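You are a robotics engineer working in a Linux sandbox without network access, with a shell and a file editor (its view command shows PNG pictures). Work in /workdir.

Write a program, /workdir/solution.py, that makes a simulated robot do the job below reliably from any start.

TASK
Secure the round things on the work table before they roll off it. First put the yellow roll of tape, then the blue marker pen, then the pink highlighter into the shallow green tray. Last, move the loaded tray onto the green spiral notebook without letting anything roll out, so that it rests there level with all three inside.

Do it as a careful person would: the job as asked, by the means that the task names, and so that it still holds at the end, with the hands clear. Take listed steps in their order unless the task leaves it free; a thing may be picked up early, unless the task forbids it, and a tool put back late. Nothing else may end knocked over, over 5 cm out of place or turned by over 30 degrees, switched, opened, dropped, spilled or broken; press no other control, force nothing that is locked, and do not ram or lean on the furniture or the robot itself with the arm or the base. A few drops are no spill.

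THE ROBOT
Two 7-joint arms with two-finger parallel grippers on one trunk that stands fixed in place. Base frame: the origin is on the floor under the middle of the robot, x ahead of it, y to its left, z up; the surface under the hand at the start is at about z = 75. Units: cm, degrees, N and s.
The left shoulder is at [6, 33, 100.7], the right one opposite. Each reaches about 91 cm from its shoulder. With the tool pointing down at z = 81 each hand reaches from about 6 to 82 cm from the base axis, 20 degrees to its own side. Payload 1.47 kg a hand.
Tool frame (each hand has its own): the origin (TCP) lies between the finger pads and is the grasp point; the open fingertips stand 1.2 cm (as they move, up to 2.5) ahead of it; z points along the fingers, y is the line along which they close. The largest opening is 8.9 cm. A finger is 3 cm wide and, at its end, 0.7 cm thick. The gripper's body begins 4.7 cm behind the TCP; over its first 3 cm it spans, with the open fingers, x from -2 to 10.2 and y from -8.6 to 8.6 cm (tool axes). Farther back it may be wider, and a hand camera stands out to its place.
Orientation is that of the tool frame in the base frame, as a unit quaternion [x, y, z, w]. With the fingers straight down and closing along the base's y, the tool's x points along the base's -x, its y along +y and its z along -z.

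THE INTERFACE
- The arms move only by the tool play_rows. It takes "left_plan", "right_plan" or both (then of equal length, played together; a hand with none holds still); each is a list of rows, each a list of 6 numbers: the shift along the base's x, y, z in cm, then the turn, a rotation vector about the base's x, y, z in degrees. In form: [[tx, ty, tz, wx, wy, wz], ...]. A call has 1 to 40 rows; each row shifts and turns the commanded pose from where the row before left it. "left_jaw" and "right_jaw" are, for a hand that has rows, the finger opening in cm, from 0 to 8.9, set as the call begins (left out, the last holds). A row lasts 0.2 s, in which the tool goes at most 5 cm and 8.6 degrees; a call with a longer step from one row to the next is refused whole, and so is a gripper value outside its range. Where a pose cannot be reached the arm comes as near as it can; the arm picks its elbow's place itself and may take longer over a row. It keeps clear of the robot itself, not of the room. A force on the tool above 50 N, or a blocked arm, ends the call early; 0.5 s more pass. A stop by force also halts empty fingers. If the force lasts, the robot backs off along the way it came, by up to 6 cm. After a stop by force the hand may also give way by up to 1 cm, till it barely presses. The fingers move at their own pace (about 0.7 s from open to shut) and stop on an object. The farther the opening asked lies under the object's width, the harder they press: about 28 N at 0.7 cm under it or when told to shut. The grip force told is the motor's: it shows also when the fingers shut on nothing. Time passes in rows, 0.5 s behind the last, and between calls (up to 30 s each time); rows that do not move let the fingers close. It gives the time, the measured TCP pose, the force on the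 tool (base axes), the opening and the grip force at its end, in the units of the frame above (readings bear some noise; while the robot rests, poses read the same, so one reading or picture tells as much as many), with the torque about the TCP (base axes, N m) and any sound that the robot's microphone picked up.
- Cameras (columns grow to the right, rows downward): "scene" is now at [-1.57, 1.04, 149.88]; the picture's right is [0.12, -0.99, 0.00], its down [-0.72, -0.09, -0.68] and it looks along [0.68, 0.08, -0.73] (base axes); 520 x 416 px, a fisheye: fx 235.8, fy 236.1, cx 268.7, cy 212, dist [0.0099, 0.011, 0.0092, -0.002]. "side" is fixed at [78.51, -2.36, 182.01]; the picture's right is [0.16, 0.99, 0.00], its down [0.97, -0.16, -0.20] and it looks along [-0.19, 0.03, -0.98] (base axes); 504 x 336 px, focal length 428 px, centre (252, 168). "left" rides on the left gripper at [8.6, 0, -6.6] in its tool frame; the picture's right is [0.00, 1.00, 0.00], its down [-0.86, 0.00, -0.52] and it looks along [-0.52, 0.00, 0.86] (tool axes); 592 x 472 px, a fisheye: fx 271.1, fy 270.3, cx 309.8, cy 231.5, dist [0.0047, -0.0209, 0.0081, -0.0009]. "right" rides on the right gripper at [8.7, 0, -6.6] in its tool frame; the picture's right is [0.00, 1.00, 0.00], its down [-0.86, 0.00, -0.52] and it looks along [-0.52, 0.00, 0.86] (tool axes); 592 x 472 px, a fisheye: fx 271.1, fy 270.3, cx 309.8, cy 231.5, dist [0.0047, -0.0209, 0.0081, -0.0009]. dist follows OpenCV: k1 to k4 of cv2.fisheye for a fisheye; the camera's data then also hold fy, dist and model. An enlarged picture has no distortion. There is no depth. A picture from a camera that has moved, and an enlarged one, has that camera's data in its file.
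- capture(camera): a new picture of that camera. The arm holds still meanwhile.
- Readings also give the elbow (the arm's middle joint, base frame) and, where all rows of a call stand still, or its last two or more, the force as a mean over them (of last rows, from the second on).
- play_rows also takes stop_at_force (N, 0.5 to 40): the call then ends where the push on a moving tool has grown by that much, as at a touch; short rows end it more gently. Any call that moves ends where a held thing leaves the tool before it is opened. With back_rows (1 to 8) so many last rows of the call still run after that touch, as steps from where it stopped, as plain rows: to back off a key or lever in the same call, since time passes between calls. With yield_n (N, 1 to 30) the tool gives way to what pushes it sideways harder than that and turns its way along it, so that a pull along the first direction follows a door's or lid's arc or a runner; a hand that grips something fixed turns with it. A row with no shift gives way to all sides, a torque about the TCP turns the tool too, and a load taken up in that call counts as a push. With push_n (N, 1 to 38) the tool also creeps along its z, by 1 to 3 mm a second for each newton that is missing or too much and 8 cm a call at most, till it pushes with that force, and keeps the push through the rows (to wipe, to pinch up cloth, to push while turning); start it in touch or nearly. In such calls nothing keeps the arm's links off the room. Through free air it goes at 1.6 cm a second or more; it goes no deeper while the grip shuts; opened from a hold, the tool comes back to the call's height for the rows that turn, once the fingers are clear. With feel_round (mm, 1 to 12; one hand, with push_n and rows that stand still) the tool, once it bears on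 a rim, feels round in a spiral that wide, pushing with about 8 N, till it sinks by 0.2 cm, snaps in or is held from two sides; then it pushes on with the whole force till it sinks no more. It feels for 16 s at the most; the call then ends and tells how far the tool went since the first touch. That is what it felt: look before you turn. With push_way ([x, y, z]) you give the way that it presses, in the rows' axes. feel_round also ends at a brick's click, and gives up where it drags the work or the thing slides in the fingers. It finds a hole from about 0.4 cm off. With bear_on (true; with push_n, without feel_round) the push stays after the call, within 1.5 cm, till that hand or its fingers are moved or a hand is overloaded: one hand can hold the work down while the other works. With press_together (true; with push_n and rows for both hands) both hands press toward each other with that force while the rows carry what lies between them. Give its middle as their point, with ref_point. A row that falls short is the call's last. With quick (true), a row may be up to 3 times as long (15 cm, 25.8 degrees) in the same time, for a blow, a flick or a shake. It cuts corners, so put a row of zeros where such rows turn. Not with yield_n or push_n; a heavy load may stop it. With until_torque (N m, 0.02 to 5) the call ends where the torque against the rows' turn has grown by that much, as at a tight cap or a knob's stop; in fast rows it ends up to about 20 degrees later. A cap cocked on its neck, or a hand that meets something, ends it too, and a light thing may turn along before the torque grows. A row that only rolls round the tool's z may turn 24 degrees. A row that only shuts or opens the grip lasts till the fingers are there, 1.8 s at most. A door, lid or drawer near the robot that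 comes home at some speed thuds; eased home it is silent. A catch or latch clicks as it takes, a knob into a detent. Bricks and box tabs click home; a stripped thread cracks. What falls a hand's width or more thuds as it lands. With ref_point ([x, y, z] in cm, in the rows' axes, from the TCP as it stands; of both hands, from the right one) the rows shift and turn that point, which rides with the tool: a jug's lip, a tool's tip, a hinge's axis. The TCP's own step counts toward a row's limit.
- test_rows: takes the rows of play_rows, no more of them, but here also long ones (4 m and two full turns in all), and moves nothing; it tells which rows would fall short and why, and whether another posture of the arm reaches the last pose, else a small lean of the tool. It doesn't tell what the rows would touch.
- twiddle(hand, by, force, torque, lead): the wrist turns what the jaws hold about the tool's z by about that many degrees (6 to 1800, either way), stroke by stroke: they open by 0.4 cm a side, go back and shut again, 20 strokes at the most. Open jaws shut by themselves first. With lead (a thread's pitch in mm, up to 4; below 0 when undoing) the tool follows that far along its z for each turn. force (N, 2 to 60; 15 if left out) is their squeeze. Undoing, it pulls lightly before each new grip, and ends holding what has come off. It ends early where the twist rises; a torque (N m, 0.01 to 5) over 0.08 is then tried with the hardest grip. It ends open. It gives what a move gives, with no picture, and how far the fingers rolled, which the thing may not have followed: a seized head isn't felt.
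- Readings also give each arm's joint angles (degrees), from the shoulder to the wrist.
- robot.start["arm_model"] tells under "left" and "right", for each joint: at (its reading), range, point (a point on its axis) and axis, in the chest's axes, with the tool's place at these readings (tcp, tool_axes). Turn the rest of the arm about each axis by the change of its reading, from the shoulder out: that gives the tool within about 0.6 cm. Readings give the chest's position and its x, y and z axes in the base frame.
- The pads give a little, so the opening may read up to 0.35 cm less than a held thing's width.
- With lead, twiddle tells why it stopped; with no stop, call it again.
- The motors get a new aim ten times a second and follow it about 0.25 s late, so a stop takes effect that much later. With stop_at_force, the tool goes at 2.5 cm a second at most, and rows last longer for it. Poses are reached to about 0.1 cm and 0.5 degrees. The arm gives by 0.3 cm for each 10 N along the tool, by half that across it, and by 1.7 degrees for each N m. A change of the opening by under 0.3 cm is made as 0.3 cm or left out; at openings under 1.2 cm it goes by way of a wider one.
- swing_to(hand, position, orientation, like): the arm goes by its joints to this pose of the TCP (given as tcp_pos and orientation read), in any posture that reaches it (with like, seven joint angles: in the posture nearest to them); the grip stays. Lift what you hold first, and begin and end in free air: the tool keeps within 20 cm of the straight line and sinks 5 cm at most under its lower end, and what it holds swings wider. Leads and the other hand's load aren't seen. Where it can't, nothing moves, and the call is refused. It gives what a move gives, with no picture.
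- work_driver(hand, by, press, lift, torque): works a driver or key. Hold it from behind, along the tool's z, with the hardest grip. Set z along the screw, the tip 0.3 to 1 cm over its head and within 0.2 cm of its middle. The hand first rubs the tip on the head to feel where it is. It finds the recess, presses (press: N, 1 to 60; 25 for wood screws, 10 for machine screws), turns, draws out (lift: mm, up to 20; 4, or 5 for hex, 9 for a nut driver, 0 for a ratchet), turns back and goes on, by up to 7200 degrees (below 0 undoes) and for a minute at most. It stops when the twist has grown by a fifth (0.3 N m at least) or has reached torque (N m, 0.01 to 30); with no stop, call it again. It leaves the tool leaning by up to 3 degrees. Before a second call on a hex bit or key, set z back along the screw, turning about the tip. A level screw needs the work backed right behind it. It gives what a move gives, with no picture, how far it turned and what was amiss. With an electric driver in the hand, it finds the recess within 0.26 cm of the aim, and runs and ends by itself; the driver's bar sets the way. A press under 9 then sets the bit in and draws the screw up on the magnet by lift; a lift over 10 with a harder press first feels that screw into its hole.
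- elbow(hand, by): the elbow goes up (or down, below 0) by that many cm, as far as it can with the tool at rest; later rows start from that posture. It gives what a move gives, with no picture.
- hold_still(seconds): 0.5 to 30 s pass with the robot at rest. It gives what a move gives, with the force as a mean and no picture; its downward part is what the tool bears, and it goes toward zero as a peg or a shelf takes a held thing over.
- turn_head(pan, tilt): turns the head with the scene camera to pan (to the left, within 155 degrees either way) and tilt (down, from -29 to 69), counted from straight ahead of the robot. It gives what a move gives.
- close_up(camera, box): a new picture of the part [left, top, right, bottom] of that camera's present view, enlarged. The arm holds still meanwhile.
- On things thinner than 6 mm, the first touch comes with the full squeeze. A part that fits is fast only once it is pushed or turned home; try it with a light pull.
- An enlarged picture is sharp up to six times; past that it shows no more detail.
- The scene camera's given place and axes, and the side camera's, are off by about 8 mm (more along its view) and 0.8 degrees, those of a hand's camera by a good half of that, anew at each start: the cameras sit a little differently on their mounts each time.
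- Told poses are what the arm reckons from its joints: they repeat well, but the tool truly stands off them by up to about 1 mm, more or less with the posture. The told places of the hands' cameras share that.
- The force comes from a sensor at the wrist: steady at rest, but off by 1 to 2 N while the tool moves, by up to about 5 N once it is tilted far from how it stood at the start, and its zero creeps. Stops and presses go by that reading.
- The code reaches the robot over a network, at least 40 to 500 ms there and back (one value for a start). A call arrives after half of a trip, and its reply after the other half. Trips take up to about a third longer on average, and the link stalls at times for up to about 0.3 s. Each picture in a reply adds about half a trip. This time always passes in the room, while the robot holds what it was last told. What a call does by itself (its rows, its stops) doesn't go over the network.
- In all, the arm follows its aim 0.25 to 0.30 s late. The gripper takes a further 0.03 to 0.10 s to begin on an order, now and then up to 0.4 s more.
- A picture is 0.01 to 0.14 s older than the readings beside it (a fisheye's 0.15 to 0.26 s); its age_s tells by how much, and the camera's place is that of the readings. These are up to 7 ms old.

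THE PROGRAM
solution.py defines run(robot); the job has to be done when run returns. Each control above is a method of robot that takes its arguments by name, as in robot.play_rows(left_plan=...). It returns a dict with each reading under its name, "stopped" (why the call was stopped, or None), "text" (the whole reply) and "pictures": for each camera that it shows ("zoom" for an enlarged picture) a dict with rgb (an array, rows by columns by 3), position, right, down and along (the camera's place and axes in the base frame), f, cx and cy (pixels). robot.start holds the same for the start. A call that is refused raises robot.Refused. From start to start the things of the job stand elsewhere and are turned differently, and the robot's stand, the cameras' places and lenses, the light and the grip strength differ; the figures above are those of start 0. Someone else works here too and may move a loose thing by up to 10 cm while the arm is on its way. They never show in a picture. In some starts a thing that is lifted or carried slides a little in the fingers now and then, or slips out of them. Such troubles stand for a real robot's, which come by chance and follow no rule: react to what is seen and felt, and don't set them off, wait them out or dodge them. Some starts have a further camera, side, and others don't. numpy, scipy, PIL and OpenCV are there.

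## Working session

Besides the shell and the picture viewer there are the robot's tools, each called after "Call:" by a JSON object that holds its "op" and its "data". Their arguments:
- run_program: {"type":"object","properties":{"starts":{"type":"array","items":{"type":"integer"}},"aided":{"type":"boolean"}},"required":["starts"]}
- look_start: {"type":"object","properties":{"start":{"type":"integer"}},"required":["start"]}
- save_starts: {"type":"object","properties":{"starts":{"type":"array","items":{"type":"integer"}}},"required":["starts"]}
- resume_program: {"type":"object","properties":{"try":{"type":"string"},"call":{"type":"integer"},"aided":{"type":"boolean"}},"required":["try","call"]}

Start 0 reads:
time_s: 0.0
left_tcp_pos: [43.96, 14.45, 105.99]
left_orientation: [0.001, 1.0, 0.0, 0.0]
left_force: [0.0, 0.0, 0.0]
left_ft_torque: [0.0, 0.0, 0.0]
left_gripper_width: 8.88
left_finger_force: 0.0
left_joint angles: [42.9, -11.5, -15.2, 113.5, -3.1, 77.7, -151.4]
left_elbow: [6.3, 34.6, 130.4]
right_tcp_pos: [40.7, -22.05, 106.0]
right_orientation: [-0.001, 1.0, 0.0, -0.002]
right_force: [0.0, 0.0, 0.0]
right_ft_torque: [0.0, 0.0, 0.0]
right_gripper_width: 8.88
right_finger_force: 0.0
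right_joint angles: [78.3, -35.6, -45.3, 122.3, -24.4, 85.1, -138.9]
right_elbow: [6.8, -47.49, 126.71]
chest position: [0.02, -0.0, 100.69]
chest axes: [[1.0, -0.0004, 0.0], [0.0004, 1.0, 0.0], [0.0, 0.0, 1.0]]
head pan, tilt: [6.9, 46.9]
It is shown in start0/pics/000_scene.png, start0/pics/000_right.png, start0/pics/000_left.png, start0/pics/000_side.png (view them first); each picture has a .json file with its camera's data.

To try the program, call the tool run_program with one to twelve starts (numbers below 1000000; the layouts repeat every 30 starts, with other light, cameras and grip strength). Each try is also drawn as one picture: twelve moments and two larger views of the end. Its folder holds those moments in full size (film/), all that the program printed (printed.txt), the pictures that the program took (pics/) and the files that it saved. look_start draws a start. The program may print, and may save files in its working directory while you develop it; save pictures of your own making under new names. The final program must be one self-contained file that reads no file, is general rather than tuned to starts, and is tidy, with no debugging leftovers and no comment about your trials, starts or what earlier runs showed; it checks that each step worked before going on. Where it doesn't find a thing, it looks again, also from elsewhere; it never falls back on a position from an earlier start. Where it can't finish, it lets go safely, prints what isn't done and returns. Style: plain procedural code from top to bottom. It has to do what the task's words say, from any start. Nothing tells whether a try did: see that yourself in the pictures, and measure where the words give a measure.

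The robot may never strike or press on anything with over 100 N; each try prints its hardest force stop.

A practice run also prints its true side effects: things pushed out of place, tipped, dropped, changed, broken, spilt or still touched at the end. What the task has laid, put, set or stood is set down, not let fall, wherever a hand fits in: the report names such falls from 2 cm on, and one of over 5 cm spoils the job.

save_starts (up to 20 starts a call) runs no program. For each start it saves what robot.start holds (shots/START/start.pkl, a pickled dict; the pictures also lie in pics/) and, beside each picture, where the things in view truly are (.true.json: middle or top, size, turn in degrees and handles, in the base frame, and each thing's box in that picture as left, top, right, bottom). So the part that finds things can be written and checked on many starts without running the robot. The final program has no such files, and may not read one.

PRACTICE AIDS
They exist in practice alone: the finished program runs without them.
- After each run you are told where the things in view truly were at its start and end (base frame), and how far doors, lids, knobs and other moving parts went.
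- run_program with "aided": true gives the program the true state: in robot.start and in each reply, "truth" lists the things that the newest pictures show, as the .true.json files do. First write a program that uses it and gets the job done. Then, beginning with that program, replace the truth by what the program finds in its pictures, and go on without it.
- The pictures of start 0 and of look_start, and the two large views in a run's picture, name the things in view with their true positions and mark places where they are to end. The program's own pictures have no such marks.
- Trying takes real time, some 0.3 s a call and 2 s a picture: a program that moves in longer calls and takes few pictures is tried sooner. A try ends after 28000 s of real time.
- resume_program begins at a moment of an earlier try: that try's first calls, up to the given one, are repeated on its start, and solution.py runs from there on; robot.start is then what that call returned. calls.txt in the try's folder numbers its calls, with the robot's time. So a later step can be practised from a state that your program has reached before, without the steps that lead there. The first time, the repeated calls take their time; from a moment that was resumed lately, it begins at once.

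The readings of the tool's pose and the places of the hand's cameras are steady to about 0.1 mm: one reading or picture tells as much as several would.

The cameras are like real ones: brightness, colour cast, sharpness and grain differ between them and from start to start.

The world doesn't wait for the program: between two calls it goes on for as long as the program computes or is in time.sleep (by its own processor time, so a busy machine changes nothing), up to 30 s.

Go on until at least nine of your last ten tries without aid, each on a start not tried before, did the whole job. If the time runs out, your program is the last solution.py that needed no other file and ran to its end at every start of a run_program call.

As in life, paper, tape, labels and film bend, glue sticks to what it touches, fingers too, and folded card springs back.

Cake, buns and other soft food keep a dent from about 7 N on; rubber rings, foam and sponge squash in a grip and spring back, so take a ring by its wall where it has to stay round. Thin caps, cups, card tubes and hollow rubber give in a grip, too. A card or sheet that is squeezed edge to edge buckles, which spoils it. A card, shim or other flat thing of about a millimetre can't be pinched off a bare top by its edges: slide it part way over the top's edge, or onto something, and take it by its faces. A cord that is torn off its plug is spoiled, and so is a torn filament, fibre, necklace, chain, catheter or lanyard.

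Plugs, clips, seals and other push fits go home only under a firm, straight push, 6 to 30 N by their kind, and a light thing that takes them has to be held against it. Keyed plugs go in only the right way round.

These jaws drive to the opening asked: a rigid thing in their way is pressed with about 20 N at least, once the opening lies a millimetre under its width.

```bash
cd /workdir; ls -laR . | head -60; cat start0/pics/*.json; python3 -c "import cv2, numpy, scipy; print(cv2.__version__, numpy.__version__, scipy.__version__)"; nproc; free -g
```

```text
.:
total 16
drwxr-xr-x  4 agent agent 4096 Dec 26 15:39 .
drwxr-xr-x 22 root  root  4096 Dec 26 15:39 ..
drwxr-xr-x  2 agent agent 4096 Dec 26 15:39 pics
drwxr-xr-x  3 agent agent 4096 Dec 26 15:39 start0

./pics:
total 8
drwxr-xr-x 2 agent agent 4096 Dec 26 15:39 .
drwxr-xr-x 4 agent agent 4096 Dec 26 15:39 ..

./start0:
total 12
drwxr-xr-x 3 agent agent 4096 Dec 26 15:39 .
drwxr-xr-x 4 agent agent 4096 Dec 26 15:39 ..
drwxr-xr-x 2 agent agent 4096 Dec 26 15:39 pics

./start0/pics:
total 1300
drwxr-xr-x 2 agent agent   4096 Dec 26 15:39 .
drwxr-xr-x 3 agent agent   4096 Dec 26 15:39 ..
-rw-r--r-- 1 agent agent    271 Jan  1  1970 000_left.json
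-rw-r--r-- 1 agent agent 385663 Jan  1  1970 000_left.png
-rw-r--r-- 1 agent agent    272 Jan  1  1970 000_right.json
-rw-r--r-- 1 agent agent 361102 Jan  1  1970 000_right.png
-rw-r--r-- 1 agent agent    269 Jan  1  1970 000_scene.json
-rw-r--r-- 1 agent agent 301275 Jan  1  1970 000_scene.png
-rw-r--r-- 1 agent agent    195 Jan  1  1970 000_side.json
-rw-r--r-- 1 agent agent 249131 Jan  1  1970 000_side.png
{"position": [35.29, 14.44, 112.62], "right": [0.0015, 1.0, -0.0003], "down": [0.8554, -0.001, 0.5179], "along": [0.5179, -0.0011, -0.8554], "f": 271.1, "cx": 309.8, "cy": 231.5, "fy": 270.3, "dist": [0.0047, -0.0209, 0.0081, -0.0009], "model": "fisheye", "age_s": 0.208}{"position": [32.12, -22.01, 112.72], "right": [-0.0023, 1.0, -0.0007], "down": [0.8568, 0.0023, 0.5157], "along": [0.5157, 0.0005, -0.8568], "f": 271.1, "cx": 309.8, "cy": 231.5, "fy": 270.3, "dist": [0.0047, -0.0209, 0.0081, -0.0009], "model": "fisheye", "age_s": 0.216}{"position": [-1.57, 1.04, 149.88], "right": [0.1198, -0.9928, 0.0], "down": [-0.7248, -0.0875, -0.6833], "along": [0.6784, 0.0819, -0.7301], "f": 235.8, "cx": 268.7, "cy": 212.0, "fy": 236.1, "dist": [0.0099, 0.011, 0.0092, -0.002], "model": "fisheye", "age_s": 0.186}{"position": [78.51, -2.36, 182.01], "right": [0.1628, 0.9867, 0.0], "down": [0.9675, -0.1596, -0.1959], "along": [-0.1933, 0.0319, -0.9806], "f": 428.4, "cx": 252.0, "cy": 168.0, "age_s": 0.105}4.12.0 2.3.5 1.16.1
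2
               total        used        free      shared  buff/cache   available
Mem:               3           0           3           0           0           3
Swap:              0           0           0
```

View /workdir/start0/pics/000_scene.png

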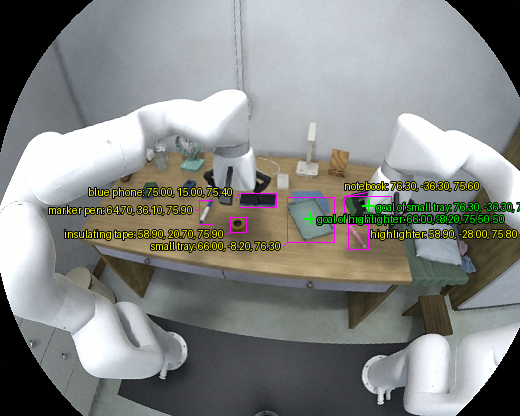

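View /workdir/start0/pics/000_right.png

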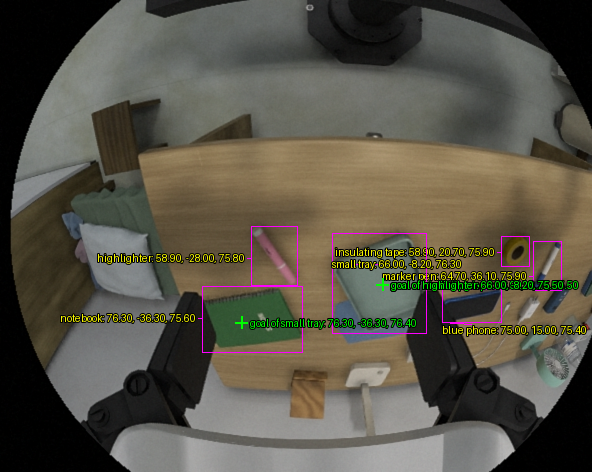

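View /workdir/start0/pics/000_left.png

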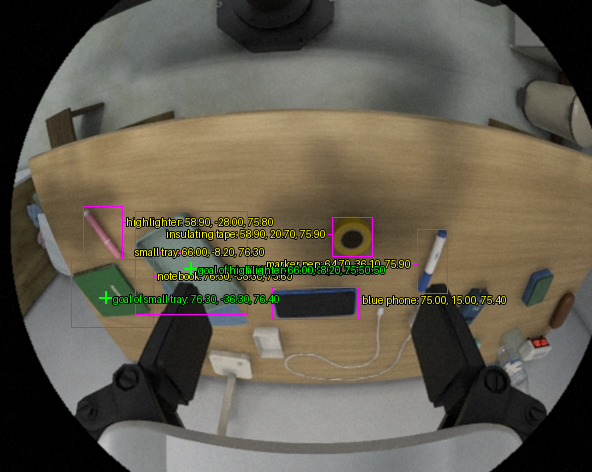

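View /workdir/start0/pics/000_side.png

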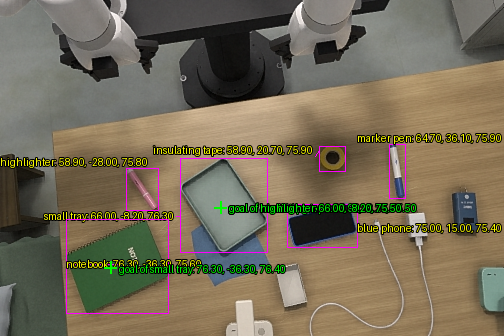

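Call:
{"op": "save_starts", "data": {"starts": [0,1,2,3,4,5,6,7,8,9,10,11,12,13,14,15,16,17,18,19]}}

```text
shots/0: start.pkl, pics/000_scene.true.json, pics/000_right.true.json, pics/000_left.true.json, pics/000_side.true.json
shots/1: start.pkl, pics/000_scene.true.json, pics/000_right.true.json, pics/000_left.true.json, pics/000_side.true.json
shots/2: start.pkl, pics/000_scene.true.json, pics/000_right.true.json, pics/000_left.true.json, pics/000_side.true.json
shots/3: start.pkl, pics/000_scene.true.json, pics/000_right.true.json, pics/000_left.true.json, pics/000_side.true.json
shots/4: start.pkl, pics/000_scene.true.json, pics/000_right.true.json, pics/000_left.true.json, pics/000_side.true.json
shots/5: start.pkl, pics/000_scene.true.json, pics/000_right.true.json, pics/000_left.true.json, pics/000_side.true.json
shots/6: start.pkl, pics/000_scene.true.json, pics/000_right.true.json, pics/000_left.true.json, pics/000_side.true.json
shots/7: start.pkl, pics/000_scene.true.json, pics/000_right.true.json, pics/000_left.true.json, pics/000_side.true.json
shots/8: start.pkl, pics/000_scene.true.json, pics/000_right.true.json, pics/000_left.true.json, pics/000_side.true.json
shots/9: start.pkl, pics/000_scene.true.json, pics/000_right.true.json, pics/000_left.true.json, pics/000_side.true.json
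shots/10: start.pkl, pics/000_scene.true.json, pics/000_right.true.json, pics/000_left.true.json, pics/000_side.true.json
shots/11: start.pkl, pics/000_scene.true.json, pics/000_right.true.json, pics/000_left.true.json, pics/000_side.true.json
shots/12: start.pkl, pics/000_scene.true.json, pics/000_right.true.json, pics/000_left.true.json, pics/000_side.true.json
shots/13: start.pkl, pics/000_scene.true.json, pics/000_right.true.json, pics/000_left.true.json, pics/000_side.true.json
shots/14: start.pkl, pics/000_scene.true.json, pics/000_right.true.json, pics/000_left.true.json, pics/000_side.true.json
shots/15: start.pkl, pics/000_scene.true.json, pics/000_right.true.json, pics/000_left.true.json, pics/000_side.true.json
shots/16: start.pkl, pics/000_scene.true.json, pics/000_right.true.json, pics/000_left.true.json, pics/000_side.true.json
shots/17: start.pkl, pics/000_scene.true.json, pics/000_right.true.json, pics/000_left.true.json, pics/000_side.true.json
shots/18: start.pkl, pics/000_scene.true.json, pics/000_right.true.json, pics/000_left.true.json, pics/000_side.true.json
shots/19: start.pkl, pics/000_scene.true.json, pics/000_right.true.json, pics/000_left.true.json, pics/000_side.true.json
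```

Call:
{"op": "save_starts", "data": {"starts": [20,21,22,23,24,25,26,27,28,29,30,31,32,33,34,35,36,37,38,39]}}

```text
shots/20: start.pkl, pics/000_scene.true.json, pics/000_right.true.json, pics/000_left.true.json, pics/000_side.true.json
shots/21: start.pkl, pics/000_scene.true.json, pics/000_right.true.json, pics/000_left.true.json, pics/000_side.true.json
shots/22: start.pkl, pics/000_scene.true.json, pics/000_right.true.json, pics/000_left.true.json, pics/000_side.true.json
shots/23: start.pkl, pics/000_scene.true.json, pics/000_right.true.json, pics/000_left.true.json, pics/000_side.true.json
shots/24: start.pkl, pics/000_scene.true.json, pics/000_right.true.json, pics/000_left.true.json, pics/000_side.true.json
shots/25: start.pkl, pics/000_scene.true.json, pics/000_right.true.json, pics/000_left.true.json, pics/000_side.true.json
shots/26: start.pkl, pics/000_scene.true.json, pics/000_right.true.json, pics/000_left.true.json, pics/000_side.true.json
shots/27: start.pkl, pics/000_scene.true.json, pics/000_right.true.json, pics/000_left.true.json, pics/000_side.true.json
shots/28: start.pkl, pics/000_scene.true.json, pics/000_right.true.json, pics/000_left.true.json, pics/000_side.true.json
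shots/29: start.pkl, pics/000_scene.true.json, pics/000_right.true.json, pics/000_left.true.json, pics/000_side.true.json
shots/30: start.pkl, pics/000_scene.true.json, pics/000_right.true.json, pics/000_left.true.json, pics/000_side.true.json
shots/31: start.pkl, pics/000_scene.true.json, pics/000_right.true.json, pics/000_left.true.json, pics/000_side.true.json
shots/32: start.pkl, pics/000_scene.true.json, pics/000_right.true.json, pics/000_left.true.json, pics/000_side.true.json
shots/33: start.pkl, pics/000_scene.true.json, pics/000_right.true.json, pics/000_left.true.json, pics/000_side.true.json
shots/34: start.pkl, pics/000_scene.true.json, pics/000_right.true.json, pics/000_left.true.json, pics/000_side.true.json
shots/35: start.pkl, pics/000_scene.true.json, pics/000_right.true.json, pics/000_left.true.json, pics/000_side.true.json
shots/36: start.pkl, pics/000_scene.true.json, pics/000_right.true.json, pics/000_left.true.json, pics/000_side.true.json
shots/37: start.pkl, pics/000_scene.true.json, pics/000_right.true.json, pics/000_left.true.json, pics/000_side.true.json
shots/38: start.pkl, pics/000_scene.true.json, pics/000_right.true.json, pics/000_left.true.json, pics/000_side.true.json
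shots/39: start.pkl, pics/000_scene.true.json, pics/000_right.true.json, pics/000_left.true.json, pics/000_side.true.json
```

```bash
cd /workdir; ls -R shots/0; cat shots/0/pics/*.true.json; python3 -c "
import pickle
s=pickle.load(open('shots/0/start.pkl','rb'))
for k,v in s.items():
    if k=='pictures':
        for c,p in v.items(): print(c,{a:(b if a!='rgb' else (b.shape,b.dtype)) for a,b in p.items()})
    else: print(k,':',v)
"
```

```text
shots/0:
pics
start.pkl

shots/0/pics:
000_left.json
000_left.png
000_left.true.json
000_right.json
000_right.png
000_right.true.json
000_scene.json
000_scene.png
000_scene.true.json
000_side.json
000_side.png
000_side.true.json
{"time_s": 0.0, "things": [{"name": "insulating tape", "centre": [58.9, 20.7, 75.9], "size": [6.2, 6.2, 1.9], "yaw": -136.0, "tilt": 0, "foot_top_z": [75.0, 76.9], "box": [332, 217, 372, 256]}, {"name": "small tray", "top": [66.0, -8.2, 75.5], "size": [18.0, 12.0], "yaw": -155.0}, {"name": "marker pen", "centre": [64.7, 36.1, 75.9], "size": [13.5, 2.0, 1.8], "yaw": -4.0, "tilt": 0, "foot_top_z": [75.0, 76.8], "box": [417, 229, 447, 293]}, {"name": "highlighter", "centre": [58.9, -28.0, 75.8], "size": [12.2, 1.7, 1.7], "yaw": 27.0, "tilt": 0, "foot_top_z": [75.0, 76.7], "box": [83, 206, 122, 259]}, {"name": "small tray", "centre": [66.0, -8.2, 76.3], "size": [20.0, 14.0, 2.5], "yaw": -155.0, "tilt": 0, "foot_top_z": [75.0, 77.6], "box": [135, 211, 247, 314]}, {"name": "notebook", "centre": [76.3, -36.3, 75.6], "size": [15.5, 21.0, 1.3], "yaw": 15.0, "tilt": 0, "foot_top_z": [75.0, 76.3], "box": [71, 259, 153, 327]}, {"name": "blue phone", "centre": [75.0, 15.0, 75.4], "size": [7.6, 0.9, 16.2], "yaw": 4.0, "tilt": 90, "foot_top_z": [75.0, 75.9], "box": [272, 287, 358, 319]}]}{"time_s": 0.0, "things": [{"name":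 "insulating tape", "centre": [58.9, 20.7, 75.9], "size": [6.2, 6.2, 1.9], "yaw": -136.0, "tilt": 0, "foot_top_z": [75.0, 76.9], "box": [501, 236, 529, 266]}, {"name": "small tray", "top": [66.0, -8.2, 75.5], "size": [18.0, 12.0], "yaw": -155.0}, {"name": "marker pen", "centre": [64.7, 36.1, 75.9], "size": [13.5, 2.0, 1.8], "yaw": -4.0, "tilt": 0, "foot_top_z": [75.0, 76.8], "box": [533, 241, 561, 290]}, {"name": "highlighter", "centre": [58.9, -28.0, 75.8], "size": [12.2, 1.7, 1.7], "yaw": 27.0, "tilt": 0, "foot_top_z": [75.0, 76.7], "box": [251, 226, 297, 285]}, {"name": "small tray", "centre": [66.0, -8.2, 76.3], "size": [20.0, 14.0, 2.5], "yaw": -155.0, "tilt": 0, "foot_top_z": [75.0, 77.6], "box": [332, 233, 426, 333]}, {"name": "notebook", "centre": [76.3, -36.3, 75.6], "size": [15.5, 21.0, 1.3], "yaw": 15.0, "tilt": 0, "foot_top_z": [75.0, 76.3], "box": [202, 286, 302, 352]}, {"name": "blue phone", "centre": [75.0, 15.0, 75.4], "size": [7.6, 0.9, 16.2], "yaw": 4.0, "tilt": 90, "foot_top_z": [75.0, 75.9], "box": [442, 289, 501, 322]}]}{"time_s": 0.0, "things": [{"name": "insulating tape", "centre": [58.9, 20.7, 75.9], "size": [6.2, 6.2, 1.9], "yaw": -136.0, "tilt": 0, "foot_top_z": [75.0, 76.9], "box": [230, 217, 246, 232]}, {"name": "small tray", "top": [66.0, -8.2, 75.5], "size": [18.0, 12.0], "yaw": -155.0}, {"name": "marker pen", "centre": [64.7, 36.1, 75.9], "size": [13.5, 2.0, 1.8], "yaw": -4.0, "tilt": 0, "foot_top_z": [75.0, 76.8], "box": [199, 200, 213, 224]}, {"name": "highlighter", "centre": [58.9, -28.0, 75.8], "size": [12.2, 1.7, 1.7], "yaw": 27.0, "tilt": 0, "foot_top_z": [75.0, 76.7], "box": [348, 224, 368, 249]}, {"name": "small tray", "centre": [66.0, -8.2, 76.3], "size": [20.0, 14.0, 2.5], "yaw": -155.0, "tilt": 0, "foot_top_z": [75.0, 77.6], "box":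 [287, 197, 334, 242]}, {"name": "notebook", "centre": [76.3, -36.3, 75.6], "size": [15.5, 21.0, 1.3], "yaw": 15.0, "tilt": 0, "foot_top_z": [75.0, 76.3], "box": [344, 196, 391, 223]}, {"name": "blue phone", "centre": [75.0, 15.0, 75.4], "size": [7.6, 0.9, 16.2], "yaw": 4.0, "tilt": 90, "foot_top_z": [75.0, 75.9], "box": [239, 193, 276, 207]}]}{"time_s": 0.0, "things": [{"name": "insulating tape", "centre": [58.9, 20.7, 75.9], "size": [6.2, 6.2, 1.9], "yaw": -136.0, "tilt": 0, "foot_top_z": [75.0, 76.9], "box": [319, 146, 345, 171]}, {"name": "small tray", "top": [66.0, -8.2, 75.5], "size": [18.0, 12.0], "yaw": -155.0}, {"name": "marker pen", "centre": [64.7, 36.1, 75.9], "size": [13.5, 2.0, 1.8], "yaw": -4.0, "tilt": 0, "foot_top_z": [75.0, 76.8], "box": [389, 144, 405, 198]}, {"name": "highlighter", "centre": [58.9, -28.0, 75.8], "size": [12.2, 1.7, 1.7], "yaw": 27.0, "tilt": 0, "foot_top_z": [75.0, 76.7], "box": [126, 168, 158, 210]}, {"name": "small tray", "centre": [66.0, -8.2, 76.3], "size": [20.0, 14.0, 2.5], "yaw": -155.0, "tilt": 0, "foot_top_z": [75.0, 77.6], "box": [180, 158, 267, 252]}, {"name": "notebook", "centre": [76.3, -36.3, 75.6], "size": [15.5, 21.0, 1.3], "yaw": 15.0, "tilt": 0, "foot_top_z": [75.0, 76.3], "box": [66, 219, 168, 313]}, {"name": "blue phone", "centre": [75.0, 15.0, 75.4], "size": [7.6, 0.9, 16.2], "yaw": 4.0, "tilt": 90, "foot_top_z": [75.0, 75.9], "box": [287, 204, 357, 247]}]}stopped : None
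text : time_s: 0.0
left_tcp_pos: [43.96, 14.45, 105.99]
left_orientation: [0.001, 1.0, 0.0, 0.0]
left_force: [0.0, 0.0, 0.0]
left_ft_torque: [0.0, 0.0, 0.0]
left_gripper_width: 8.88
left_finger_force: 0.0
left_joint angles: [42.9, -11.5, -15.2, 113.5, -3.1, 77.7, -151.4]
left_elbow: [6.3, 34.6, 130.4]
right_tcp_pos: [40.7, -22.05, 106.0]
right_orientation: [-0.001, 1.0, 0.0, -0.002]
right_force: [0.0, 0.0, 0.0]
right_ft_torque: [0.0, 0.0, 0.0]
right_gripper_width: 8.88
right_finger_force: 0.0
right_joint angles: [78.3, -35.6, -45.3, 122.3, -24.4, 85.1, -138.9]
right_elbow: [6.8, -47.49, 126.71]
chest position: [0.02, -0.0, 100.69]
chest axes: [[1.0, -0.0004, 0.0], [0.0004, 1.0, 0.0], [0.0, 0.0, 1.0]]
head pan, tilt: [6.9, 46.9]
time_s : 0.0
left_tcp_pos : [43.96, 14.45, 105.99]
left_orientation : [0.001, 1.0, 0.0, 0.0]
left_force : [0.0, 0.0, 0.0]
left_ft_torque : [0.0, 0.0, 0.0]
left_gripper_width : 8.88
left_finger_force : 0.0
left_joint angles : [42.9, -11.5, -15.2, 113.5, -3.1, 77.7, -151.4]
left_elbow : [6.3, 34.6, 130.4]
right_tcp_pos : [40.7, -22.05, 106.0]
right_orientation : [-0.001, 1.0, 0.0, -0.002]
right_force : [0.0, 0.0, 0.0]
right_ft_torque : [0.0, 0.0, 0.0]
right_gripper_width : 8.88
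right_finger_force : 0.0
right_joint angles : [78.3, -35.6, -45.3, 122.3, -24.4, 85.1, -138.9]
right_elbow : [6.8, -47.49, 126.71]
chest position : [0.02, -0.0, 100.69]
chest axes : [[1.0, -0.0004, 0.0], [0.0004, 1.0, 0.0], [0.0, 0.0, 1.0]]
head pan, tilt : [6.9, 46.9]
scene {'position': array([ -1.57,   1.04, 149.88]), 'right': array([ 0.1198, -0.9928,  0.    ]), 'down': array([-0.7248, -0.0875, -0.6833]), 'along': array([ 0.6784,  0.0819, -0.7301]), 'f': 235.8, 'cx': 268.7, 'cy': 212.0, 'fy': 236.1, 'dist': array([ 0.0099,  0.011 ,  0.0092, -0.002 ]), 'model': 'fisheye', 'age_s': 0.186, 'rgb': ((416, 520, 3), dtype('uint8'))}
right {'position': array([ 32.12, -22.01, 112.72]), 'right': array([-2.3e-03,  1.0e+00, -7.0e-04]), 'down': array([0.8568, 0.0023, 0.5157]), 'along': array([ 5.157e-01,  5.000e-04, -8.568e-01]), 'f': 271.1, 'cx': 309.8, 'cy': 231.5, 'fy': 270.3, 'dist': array([ 0.0047, -0.0209,  0.0081, -0.0009]), 'model': 'fisheye', 'age_s': 0.216, 'rgb': ((472, 592, 3), dtype('uint8'))}
left {'position': array([ 35.29,  14.44, 112.62]), 'right': array([ 1.5e-03,  1.0e+00, -3.0e-04]), 'down': array([ 0.8554, -0.001 ,  0.5179]), 'along': array([ 0.5179, -0.0011, -0.8554]), 'f': 271.1, 'cx': 309.8, 'cy': 231.5, 'fy': 270.3, 'dist': array([ 0.0047, -0.0209,  0.0081, -0.0009]), 'model': 'fisheye', 'age_s': 0.208, 'rgb': ((472, 592, 3), dtype('uint8'))}
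side {'position': array([ 78.51,  -2.36, 182.01]), 'right': array([0.1628, 0.9867, 0.    ]), 'down': array([ 0.9675, -0.1596, -0.1959]), 'along': array([-0.1933,  0.0319, -0.9806]), 'f': 428.4, 'cx': 252.0, 'cy': 168.0, 'age_s': 0.105, 'rgb': ((336, 504, 3), dtype('uint8'))}
arm_model : {'left': {'at': [42.92, -11.52, -15.18, 113.46, -3.06, 77.7, -151.36], 'range': [[-175.0, 175.0], [-116.0, 118.0], [-175.0, 175.0], [-3.0, 181.0], [-175.0, 175.0], [-95.0, 178.0], [-175.0, 175.0]], 'point': [[6.0, 33.0, 0.0], [6.0, 33.0, 0.0], [1.72, 36.98, 28.71], [6.29, 34.61, 29.72], [37.29, 18.12, 29.98], [37.29, 18.12, 29.98], [43.96, 14.47, 20.27]], 'axis': [[0.0, 0.0, -1.0], [0.6809, 0.7324, 0.0], [0.1462, -0.1359, -0.9799], [0.4693, 0.8815, -0.0523], [-0.8571, 0.4689, 0.2133], [0.4799, 0.8773, -0.0002], [0.0004, 0.0, 1.0]], 'slides': [False, False, False, False, False, False, False], 'tcp': [43.95, 14.47, 5.29], 'tool_axes': [[-1.0, 0.0007, 0.0004], [0.0007, 1.0, 0.0], [-0.0004, 0.0, -1.0]]}, 'right': {'at': [78.31, -35.6, -45.26, 122.27, -24.42, 85.1, -138.93], 'range': [[-175.0, 175.0], [-116.0, 118.0], [-175.0, 175.0], [-3.0, 181.0], [-175.0, 175.0], [-95.0, 178.0], [-175.0, 175.0]], 'point': [[6.0, -33.0, 0.0], [6.0, -33.0, 0.0], [2.54, -49.7, 23.82], [6.8, -47.52, 25.97], [35.05, -27.04, 30.0], [35.05, -27.04, 30.0], [40.74, -22.03, 20.28]], 'axis': [[0.0, 0.0, 1.0], [-0.9793, 0.2026, 0.0], [-0.118, -0.5701, 0.8131], [-0.5723, 0.7081, 0.4135], [0.7492, 0.6566, -0.0875], [-0.659, 0.7521, 0.0018], [-0.0028, -0.0001, -1.0]], 'slides': [False, False, False, False, False, False, False], 'tcp': [40.69, -22.04, 5.3], 'tool_axes': [[-1.0, -0.0028, 0.0028], [-0.0028, 1.0, -0.0001], [-0.0028, -0.0001, -1.0]]}}
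```

```bash
cd /workdir; cat > common.py <<'E'
import pickle, json, glob, numpy as np, cv2
def load(n):
    s=pickle.load(open(f'/workdir/shots/{n}/start.pkl','rb'))
    T={}
    for f in glob.glob(f'/workdir/shots/{n}/pics/*.true.json'):
        for t in json.load(open(f))['things']:
            if 'centre' in t: T[t['name']]=t
    return s,T
E
python3 -c "
from common import *
for n in range(40):
    s,T=load(n)
    print(n,list(s['pictures']),s['left_tcp_pos'],s['right_tcp_pos'],s['head pan, tilt'],s['chest position'])
    for k,t in T.items(): print('    ',k,t['centre'],t['size'],t['yaw'],t['tilt'],t['foot_top_z'])
"
```

```text
0 ['scene', 'right', 'left', 'side'] [43.96, 14.45, 105.99] [40.7, -22.05, 106.0] [6.9, 46.9] [0.02, -0.0, 100.69]
     insulating tape [58.9, 20.7, 75.9] [6.2, 6.2, 1.9] -136.0 0 [75.0, 76.9]
     marker pen [64.7, 36.1, 75.9] [13.5, 2.0, 1.8] -4.0 0 [75.0, 76.8]
     highlighter [58.9, -28.0, 75.8] [12.2, 1.7, 1.7] 27.0 0 [75.0, 76.7]
     small tray [66.0, -8.2, 76.3] [20.0, 14.0, 2.5] -155.0 0 [75.0, 77.6]
     notebook [76.3, -36.3, 75.6] [15.5, 21.0, 1.3] 15.0 0 [75.0, 76.3]
     blue phone [75.0, 15.0, 75.4] [7.6, 0.9, 16.2] 4.0 90 [75.0, 75.9]
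1 ['scene', 'right', 'left', 'side'] [43.79, 30.55, 101.23] [43.69, -15.24, 101.35] [4.1, 68.8] [0.01, 0.01, 100.71]
     insulating tape [45.2, 14.6, 75.9] [6.2, 6.2, 1.9] -169.0 0 [75.0, 76.9]
     marker pen [52.1, 46.6, 75.9] [13.5, 2.0, 1.8] -1.0 0 [75.0, 76.8]
     highlighter [61.3, -6.6, 75.8] [12.2, 1.7, 1.7] 13.0 0 [75.0, 76.7]
     small tray [62.0, 7.0, 76.3] [20.0, 14.0, 2.5] -90.0 0 [75.0, 77.6]
     notebook [54.2, -24.4, 75.6] [15.5, 21.0, 1.3] -137.0 0 [75.0, 76.3]
     blue phone [75.0, 25.0, 75.4] [7.6, 0.9, 16.2] 4.0 90 [75.0, 75.9]
     table phone plug [77.5, 38.5, 75.3] [1.2, 0.6, 3.4] -87.0 90 [75.0, 75.6]Traceback (most recent call last):
  File "<string>", line 6, in <module>
    for k,t in T.items(): print('    ',k,t['centre'],t['size'],t['yaw'],t['tilt'],t['foot_top_z'])
                                                     ~^^^^^^^^
KeyError: 'size'
```

```bash
cd /workdir; mkdir -p v; python3 -c "
from common import *
for k in range(5):
    rows=[]
    for n in range(k*6,k*6+6):
        s,T=load(n)
        ims=[]
        for c in ['scene','right','left']:
            im=s['pictures'][c]['rgb'][:,:,::-1].copy()
            if c=='scene': im=cv2.resize(im[90:330,100:440],(480,330))
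            else: im=im[90:420,50:560]
            ims.append(im)
        r=np.hstack(ims).copy(); cv2.putText(r,str(n),(5,25),0,1,(0,0,255),2); rows.append(r)
    cv2.imwrite(f'v/m{k}.jpg',np.vstack(rows),[1,92])
"
```

```text
(no output)
```

```bash
cd /workdir; python3 -c "
from common import *
for n in range(40):
    s,T=load(n)
    print(n,len(s['pictures']),s['left_tcp_pos'],s['right_tcp_pos'],s['head pan, tilt'], 'others:',[k for k in T if k not in ['insulating tape','marker pen','highlighter','small tray','notebook']])
    print('    ',' | '.join('%s %s %s'%(k[-6:],T[k]['centre'],T[k]['yaw']) if k in T else k+' NONE' for k in ['insulating tape','marker pen','highlighter','small tray','notebook']))
import collections
S=collections.defaultdict(set)
for n in range(40):
    s,T=load(n)
    for k,t in T.items(): S[k].add((str(t.get('size')),t.get('tilt'),str(t.get('foot_top_z'))))
for k in S: print(k,S[k])
"
```

```text
0 4 [43.96, 14.45, 105.99] [40.7, -22.05, 106.0] [6.9, 46.9] others: ['blue phone']
     g tape [58.9, 20.7, 75.9] -136.0 | er pen [64.7, 36.1, 75.9] -4.0 | ighter [58.9, -28.0, 75.8] 27.0 | l tray [66.0, -8.2, 76.3] -155.0 | tebook [76.3, -36.3, 75.6] 15.0
1 4 [43.79, 30.55, 101.23] [43.69, -15.24, 101.35] [4.1, 68.8] others: ['blue phone', 'table phone plug', 'gadget drawer']
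     g tape [45.2, 14.6, 75.9] -169.0 | er pen [52.1, 46.6, 75.9] -1.0 | ighter [61.3, -6.6, 75.8] 13.0 | l tray [62.0, 7.0, 76.3] -90.0 | tebook [54.2, -24.4, 75.6] -137.0
2 4 [43.98, 43.66, 98.9] [50.43, -8.57, 101.83] [28.7, 46.1] others: ['screen cloth', 'gadget drawer', 'table phone plug', 'white charger', 'blue phone', 'power bank', 'table wide usb plug']
     g tape [48.6, 39.9, 75.9] 61.0 | er pen [68.4, 42.0, 75.9] 99.0 | ighter [43.8, 12.9, 75.8] 122.0 | l tray [64.7, 4.0, 76.3] -166.0 | tebook [51.3, -17.9, 75.6] 94.0
3 4 [42.85, 17.53, 105.68] [59.51, -27.09, 99.22] [-2.1, 68.8] others: ['screen cloth', 'lamp head', 'blue phone', 'gadget drawer', 'wooden phone stand', 'table phone plug']
     g tape [39.8, 17.8, 75.9] -39.0 | er pen [51.4, 40.2, 75.9] 122.0 | ighter [40.7, -22.4, 75.8] -103.0 | l tray [52.5, 0.0, 76.2] 156.0 | tebook [65.5, -37.6, 75.6] 59.0
4 4 [47.23, 24.95, 95.75] [43.35, -16.15, 105.62] [9.6, 68.8] others: ['blue phone', 'table phone plug']
     g tape [59.4, 19.2, 75.9] -116.0 | er pen [57.7, 30.7, 75.9] 161.0 | ighter [65.7, -13.4, 75.8] -1.0 | l tray [59.5, 3.1, 76.2] 17.0 | tebook [55.8, -31.9, 75.6] 51.0
5 4 [48.79, 61.81, 100.17] [42.61, -26.77, 101.18] [10.8, 68.8] others: ['sponge', 'stationery drawer', 'power bank']
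     g tape [71.1, 21.1, 75.9] 77.0 | er pen [52.3, 5.3, 75.9] 146.0 | ighter [55.3, -30.7, 75.8] 9.0 | l tray [70.7, -11.5, 76.3] 162.0 | tebook [88.4, -37.5, 75.6] -151.0
6 4 [62.27, 22.64, 96.98] [40.82, -21.96, 103.1] [9.6, 59.7] others: ['blue phone', 'table phone plug', 'white charger', 'power bank', 'empty cable box', 'screen cloth']
     g tape [55.9, 27.6, 75.9] 147.0 | er pen [71.9, 23.9, 75.9] 91.0 | ighter [66.6, -18.7, 75.8] 23.0 | l tray [64.2, 2.3, 76.3] 170.0 | tebook [64.4, -39.3, 75.6] -117.0
7 4 [40.31, 22.74, 105.77] [43.56, -15.6, 100.95] [27.6, 46.9] others: ['gadget drawer']
     g tape [49.1, 21.3, 75.9] -153.0 | er pen [60.0, 31.8, 75.9] -156.0 | ighter [56.8, -20.2, 75.8] 91.0 | l tray [61.1, 0.8, 76.2] -132.0 | tebook [84.0, -26.9, 75.6] 114.0
8 4 [56.4, 18.64, 96.5] [60.18, -25.09, 97.67] [3.3, 47.2] others: ['blue phone', 'table phone plug', 'screen cloth', 'white charger', 'empty cable box', 'gadget drawer', 'table wide usb plug', 'lamp head']
     g tape [67.0, 19.6, 75.9] -85.0 | er pen [68.5, 32.2, 75.9] 1.0 | ighter [43.8, -15.0, 75.8] 45.0 | l tray [66.9, -2.3, 76.3] 16.0 | tebook [56.8, -34.8, 75.6] 15.0
9 4 [49.83, 29.54, 98.06] [48.03, -11.05, 98.43] [-12.2, 44.7] others: ['blue phone', 'gadget drawer', 'table phone plug', 'screen cloth', 'white charger']
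     g tape [67.2, 22.5, 75.9] -41.0 | er pen [68.4, 38.2, 75.9] -97.0 | ighter [50.9, 8.0, 75.8] -84.0 | l tray [70.2, -7.4, 76.3] 167.0 | tebook [64.2, -36.9, 75.6] -85.0
10 4 [44.43, 12.8, 101.21] [46.79, -22.64, 96.54] [-13.0, 39.6] others: ['screen cloth', 'blue phone', 'gadget drawer', 'table phone plug', 'white charger', 'lamp head', 'table wide usb plug', 'empty cable box']
     g tape [39.5, 28.1, 75.9] 113.0 | er pen [45.5, 19.5, 75.9] -11.0 | ighter [44.4, -24.4, 75.8] 161.0 | l tray [42.3, 7.4, 76.2] 177.0 | tebook [73.8, -45.3, 75.6] -172.0
11 4 [44.27, 13.57, 99.2] [39.74, -23.74, 105.29] [-8.9, 68.8] others: ['blue phone', 'table phone plug', 'screen cloth', 'white charger']
     g tape [41.2, 2.4, 75.9] 126.0 | er pen [62.7, 32.2, 75.9] 8.0 | ighter [44.6, -12.5, 75.8] -92.0 | l tray [56.5, -5.6, 76.3] -90.0 | tebook [62.4, -31.9, 75.6] -62.0
12 4 [49.62, 19.72, 98.67] [41.59, -20.22, 103.33] [-22.1, 35.0] others: ['blue phone', 'table phone plug']
     g tape [57.1, 20.7, 75.9] 87.0 | er pen [56.3, 33.1, 75.9] 177.0 | ighter [49.3, -28.5, 75.8] -139.0 | l tray [69.9, 0.0, 76.3] 74.0 | tebook [81.2, -27.0, 75.6] -6.0
13 4 [45.88, 21.74, 102.38] [41.31, -20.85, 106.06] [0.6, 68.8] others: ['blue phone', 'table phone plug', 'white charger']
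     g tape [57.3, 33.4, 75.9] 119.0 | er pen [65.0, 25.7, 75.9] -88.0 | ighter [53.0, -27.5, 75.8] 132.0 | l tray [53.7, -2.1, 76.2] -124.0 | tebook [71.3, -37.6, 75.6] -15.0
14 4 [47.77, 23.97, 101.13] [42.58, -18.12, 106.05] [-18.4, 62.9] others: ['blue phone']
     g tape [49.7, 12.3, 75.9] -100.0 | er pen [48.8, 35.1, 75.9] -141.0 | ighter [49.3, -7.2, 75.8] -165.0 | l tray [72.0, 3.8, 76.3] -92.0 | tebook [68.0, -27.1, 75.6] -90.0
15 4 [42.39, 18.57, 102.71] [57.62, -27.55, 99.68] [6.3, 68.0] others: ['screen cloth', 'gadget drawer']
     g tape [63.1, 15.1, 75.9] -161.0 | er pen [52.1, 26.6, 75.9] 11.0 | ighter [47.1, -4.4, 75.8] 110.0 | l tray [65.4, -2.6, 76.2] -74.0 | tebook [83.2, -35.4, 75.6] 175.0
16 4 [40.85, 21.76, 104.37] [43.88, -14.74, 102.58] [-17.5, 68.8] others: ['blue phone', 'screen cloth', 'gadget drawer']
     g tape [38.8, 10.6, 75.9] 20.0 | er pen [53.2, 36.0, 75.9] 50.0 | ighter [46.2, -13.9, 75.8] 101.0 | l tray [63.7, -1.5, 76.3] -117.0 | tebook [64.7, -24.6, 75.6] -99.0
17 4 [47.19, 22.57, 95.6] [44.57, -12.41, 103.51] [20.8, 59.0] others: ['blue phone', 'table phone plug', 'white charger', 'screen cloth', 'table wide usb plug', 'empty cable box', 'gadget drawer']
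     g tape [41.9, 29.6, 75.9] 33.0 | er pen [55.8, 45.4, 75.9] 142.0 | ighter [40.5, -8.4, 75.8] 168.0 | l tray [58.2, -5.7, 76.3] 97.0 | tebook [41.3, -32.9, 75.6] -180.0
18 4 [47.43, 36.01, 100.87] [47.52, -11.6, 100.64] [4.0, 46.7] others: ['table phone plug', 'screen cloth', 'white charger', 'blue phone', 'gadget drawer', 'table wide usb plug', 'power bank', 'lamp head']
     g tape [41.7, 33.6, 75.9] 69.0 | er pen [58.4, 42.2, 75.9] 147.0 | ighter [47.2, 18.9, 75.8] -10.0 | l tray [57.0, -1.0, 76.3] -158.0 | tebook [60.5, -26.0, 75.6] -134.0
19 4 [42.9, 29.44, 103.79] [44.65, -12.37, 98.0] [-0.8, 39.3] others: ['gadget drawer', 'screen cloth', 'blue phone', 'table phone plug']
     g tape [58.8, 16.0, 75.9] -48.0 | er pen [62.3, 46.3, 75.9] 139.0 | ighter [47.5, 9.0, 75.8] -36.0 | l tray [64.6, -7.5, 76.3] 0.0 | tebook [52.9, -33.2, 75.6] -47.0
20 4 [46.45, 22.37, 104.38] [44.39, -13.13, 99.45] [-16.7, 68.8] others: ['gadget drawer', 'blue phone', 'screen cloth', 'table phone plug']
     g tape [63.8, 22.3, 75.9] -176.0 | er pen [56.6, 27.0, 75.9] -86.0 | ighter [47.1, -12.0, 75.8] 24.0 | l tray [56.8, 2.9, 76.2] -166.0 | tebook [77.0, -35.6, 75.6] 101.0
21 4 [47.99, 23.48, 98.27] [44.11, -14.14, 99.52] [-6.6, 42.8] others: ['blue phone', 'table phone plug', 'gadget drawer', 'white charger', 'screen cloth', 'table wide usb plug']
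     g tape [43.6, 30.2, 75.9] -57.0 | er pen [57.1, 33.7, 75.9] -101.0 | ighter [42.9, -15.2, 75.8] -61.0 | l tray [64.0, -12.3, 76.3] -86.0 | tebook [53.4, -37.2, 75.6] -54.0
22 4 [39.3, 24.44, 106.1] [44.72, -11.77, 97.61] [-21.0, 56.5] others: ['gadget drawer', 'screen cloth']
     g tape [44.0, 43.1, 75.9] -83.0 | er pen [50.6, 28.0, 75.9] -13.0 | ighter [43.8, 10.7, 75.8] 31.0 | l tray [66.8, -3.7, 76.3] 80.0 | tebook [57.5, -33.7, 75.6] 142.0
23 4 [41.33, 20.82, 105.16] [53.04, -27.36, 99.28] [0.4, 61.7] others: ['screen cloth', 'gadget drawer', 'blue phone', 'lamp head', 'table phone plug']
     g tape [39.0, 7.8, 75.9] 121.0 | er pen [61.8, 30.9, 75.9] -80.0 | ighter [43.1, -7.6, 75.8] -35.0 | l tray [60.9, -4.4, 76.3] -7.0 | tebook [50.6, -31.3, 75.6] 91.0
24 4 [46.2, 26.68, 97.67] [56.46, -21.55, 98.21] [15.5, 31.9] others: ['screen cloth', 'gadget drawer', 'blue phone', 'table phone plug', 'white charger', 'lamp head', 'table wide usb plug', 'power bank']
     g tape [61.3, 31.1, 75.9] 150.0 | er pen [43.4, 27.4, 75.9] 129.0 | ighter [45.0, 1.3, 75.8] -37.0 | l tray [66.2, -9.1, 76.3] -9.0 | tebook [77.1, -32.0, 75.6] 124.0
25 4 [40.47, 22.43, 104.26] [43.96, -14.53, 101.39] [24.1, 43.3] others: ['gadget drawer', 'screen cloth']
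     g tape [44.0, 31.1, 75.9] -54.0 | er pen [59.3, 39.0, 75.9] -94.0 | ighter [62.6, -9.2, 75.8] 5.0 | l tray [60.1, 11.1, 76.3] -69.0 | tebook [82.8, -21.4, 75.6] 90.0
26 4 [44.87, 28.94, 101.06] [44.39, -13.02, 98.24] [6.2, 68.8] others: ['blue phone', 'gadget drawer', 'screen cloth', 'table phone plug']
     g tape [55.5, 41.5, 75.9] 69.0 | er pen [47.4, 24.4, 75.9] -95.0 | ighter [42.9, -17.2, 75.8] -94.0 | l tray [53.1, 4.0, 76.2] -26.0 | tebook [66.9, -23.4, 75.6] -63.0
27 4 [46.17, 28.42, 99.19] [45.32, -9.35, 99.23] [20.9, 65.6] others: ['blue phone', 'gadget drawer', 'table phone plug', 'screen cloth', 'white charger']
     g tape [51.6, 35.6, 75.9] -41.0 | er pen [64.4, 38.1, 75.9] 45.0 | ighter [45.7, -24.1, 75.8] 163.0 | l tray [54.4, 13.1, 76.2] -88.0 | tebook [77.7, -30.8, 75.6] -170.0
28 4 [57.77, 27.88, 99.73] [57.9, -27.3, 96.4] [-16.1, 68.8] others: ['table phone plug', 'blue phone', 'white charger', 'screen cloth', 'table wide usb plug', 'power bank', 'gadget drawer', 'lamp head', 'empty cable box']
     g tape [56.4, 10.8, 75.9] 177.0 | er pen [63.5, 25.7, 75.9] 60.0 | ighter [41.9, 0.8, 75.8] -106.0 | l tray [66.8, -1.8, 76.3] -175.0 | tebook [73.2, -34.0, 75.6] 37.0
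29 4 [57.58, 32.51, 97.49] [43.09, -16.91, 103.03] [-6.2, 60.1] others: ['table phone plug', 'white charger', 'blue phone', 'table wide usb plug', 'power bank']
     g tape [54.1, 37.3, 75.9] -91.0 | er pen [73.5, 15.2, 75.9] -96.0 | ighter [56.2, -13.0, 75.8] -158.0 | l tray [53.3, 16.7, 76.2] 178.0 | tebook [85.7, -34.4, 75.6] -15.0
30 4 [49.61, 19.79, 95.45] [42.36, -18.53, 102.59] [10.0, 25.0] others: ['blue phone', 'table phone plug', 'white charger', 'table wide usb plug', 'gadget drawer', 'screen cloth']
     g tape [58.9, 20.7, 75.9] -136.0 | er pen [64.7, 36.1, 75.9] -4.0 | ighter [58.9, -28.0, 75.8] 27.0 | l tray [66.0, -8.2, 76.3] -155.0 | tebook [76.3, -36.3, 75.6] 15.0
31 4 [46.62, 31.33, 102.22] [43.29, -16.39, 100.62] [1.7, 61.9] others: ['blue phone', 'table phone plug', 'gadget drawer', 'white charger']
     g tape [45.2, 14.6, 75.9] -169.0 | er pen [52.1, 46.6, 75.9] -1.0 | ighter [61.3, -6.6, 75.8] 13.0 | l tray [62.0, 7.0, 76.3] -90.0 | tebook [54.2, -24.4, 75.6] -137.0
32 4 [46.37, 34.6, 102.72] [56.39, -1.11, 97.87] [0.3, 36.8] others: ['screen cloth', 'gadget drawer', 'blue phone', 'lamp head', 'empty cable box', 'table phone plug', 'white charger']
     g tape [48.6, 39.9, 75.9] 61.0 | er pen [68.4, 42.0, 75.9] 99.0 | ighter [43.8, 12.9, 75.8] 122.0 | l tray [64.7, 4.0, 76.3] -166.0 | tebook [51.3, -17.9, 75.6] 94.0
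33 4 [44.08, 14.14, 103.08] [44.01, -14.43, 98.5] [-9.3, 52.5] others: ['screen cloth', 'gadget drawer', 'blue phone', 'table phone plug']
     g tape [39.8, 17.8, 75.9] -39.0 | er pen [51.4, 40.2, 75.9] 122.0 | ighter [40.7, -22.4, 75.8] -103.0 | l tray [52.5, 0.0, 76.2] 156.0 | tebook [65.5, -37.6, 75.6] 59.0
34 4 [48.82, 21.57, 100.19] [41.56, -20.4, 103.5] [8.6, 63.1] others: ['blue phone', 'table phone plug']
     g tape [59.4, 19.2, 75.9] -116.0 | er pen [57.7, 30.7, 75.9] 161.0 | ighter [65.7, -13.4, 75.8] -1.0 | l tray [59.5, 3.1, 76.2] 17.0 | tebook [55.8, -31.9, 75.6] 51.0
35 4 [48.83, 61.84, 100.79] [40.95, -21.65, 104.57] [-9.7, 30.3] others: ['sponge', 'stationery drawer', 'power bank']
     g tape [71.1, 21.1, 75.9] 77.0 | er pen [52.3, 5.3, 75.9] 146.0 | ighter [55.3, -30.7, 75.8] 9.0 | l tray [70.7, -11.5, 76.3] 162.0 | tebook [88.4, -37.5, 75.6] -151.0
36 4 [59.93, 26.82, 96.17] [46.86, -22.81, 100.47] [-28.6, 60.5] others: ['table phone plug', 'blue phone', 'white charger', 'table wide usb plug', 'power bank', 'gadget drawer', 'empty cable box']
     g tape [55.9, 27.6, 75.9] 147.0 | er pen [71.9, 23.9, 75.9] 91.0 | ighter [66.6, -18.7, 75.8] 23.0 | l tray [64.2, 2.3, 76.3] 170.0 | tebook [64.4, -39.3, 75.6] -117.0
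37 4 [48.61, 22.1, 96.38] [43.83, -15.14, 105.23] [26.0, 35.7] others: ['blue phone', 'table phone plug']
     g tape [49.1, 21.3, 75.9] -153.0 | er pen [60.0, 31.8, 75.9] -156.0 | ighter [56.8, -20.2, 75.8] 91.0 | l tray [61.1, 0.8, 76.2] -132.0 | tebook [84.0, -26.9, 75.6] 114.0
38 4 [43.78, 68.13, 99.08] [46.31, -23.75, 100.31] [-14.5, 60.0] others: ['sponge', 'stationery drawer', 'power bank', 'gadget drawer', 'screen cloth']
     g tape [67.0, 19.6, 75.9] -85.0 | er pen [68.5, 32.2, 75.9] 1.0 | ighter [43.8, -15.0, 75.8] 45.0 | l tray [66.9, -2.3, 76.3] 16.0 | tebook [56.8, -34.8, 75.6] 15.0
39 4 [48.41, 29.85, 99.08] [44.44, -12.79, 105.94] [10.4, 48.1] others: ['blue phone', 'table phone plug', 'white charger']
     g tape [67.2, 22.5, 75.9] -41.0 | er pen [68.4, 38.2, 75.9] -97.0 | ighter [50.9, 8.0, 75.8] -84.0 | l tray [70.2, -7.4, 76.3] 167.0 | tebook [64.2, -36.9, 75.6] -85.0
insulating tape {('[6.2, 6.2, 1.9]', 0, '[75.0, 76.9]')}
marker pen {('[13.5, 2.0, 1.8]', 0, '[75.0, 76.8]')}
highlighter {('[12.2, 1.7, 1.7]', 0, '[75.0, 76.7]')}
small tray {('[20.0, 14.0, 2.5]', 1, '[75.0, 77.6]'), ('[20.0, 14.0, 2.5]', 0, '[75.0, 77.7]'), ('[20.0, 14.0, 2.5]', 0, '[75.0, 77.5]'), ('[20.0, 14.0, 2.5]', 0, '[75.0, 77.6]')}
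notebook {('[15.5, 21.0, 1.3]', 0, '[75.0, 76.3]')}
blue phone {('[7.6, 0.9, 16.2]', 90, '[75.0, 75.9]')}
table phone plug {('[1.2, 0.6, 3.4]', 90, '[75.0, 75.6]')}
gadget drawer {('None', None, 'None')}
screen cloth {('None', None, 'None')}
white charger {('[4.0, 2.7, 7.2]', 90, '[75.0, 77.7]')}
power bank {('[5.0, 3.0, 10.8]', 90, '[75.0, 78.0]')}
table wide usb plug {('[1.5, 0.8, 3.8]', 90, '[76.0, 76.7]')}
lamp head {('None', None, 'None')}
wooden phone stand {('[9.0, 9.0, 11.9]', 0, '[75.0, 86.9]')}
sponge {('None', None, 'None')}
stationery drawer {('None', None, 'None')}
empty cable box {('[9.0, 5.5, 2.6]', 0, '[75.0, 77.6]')}
```

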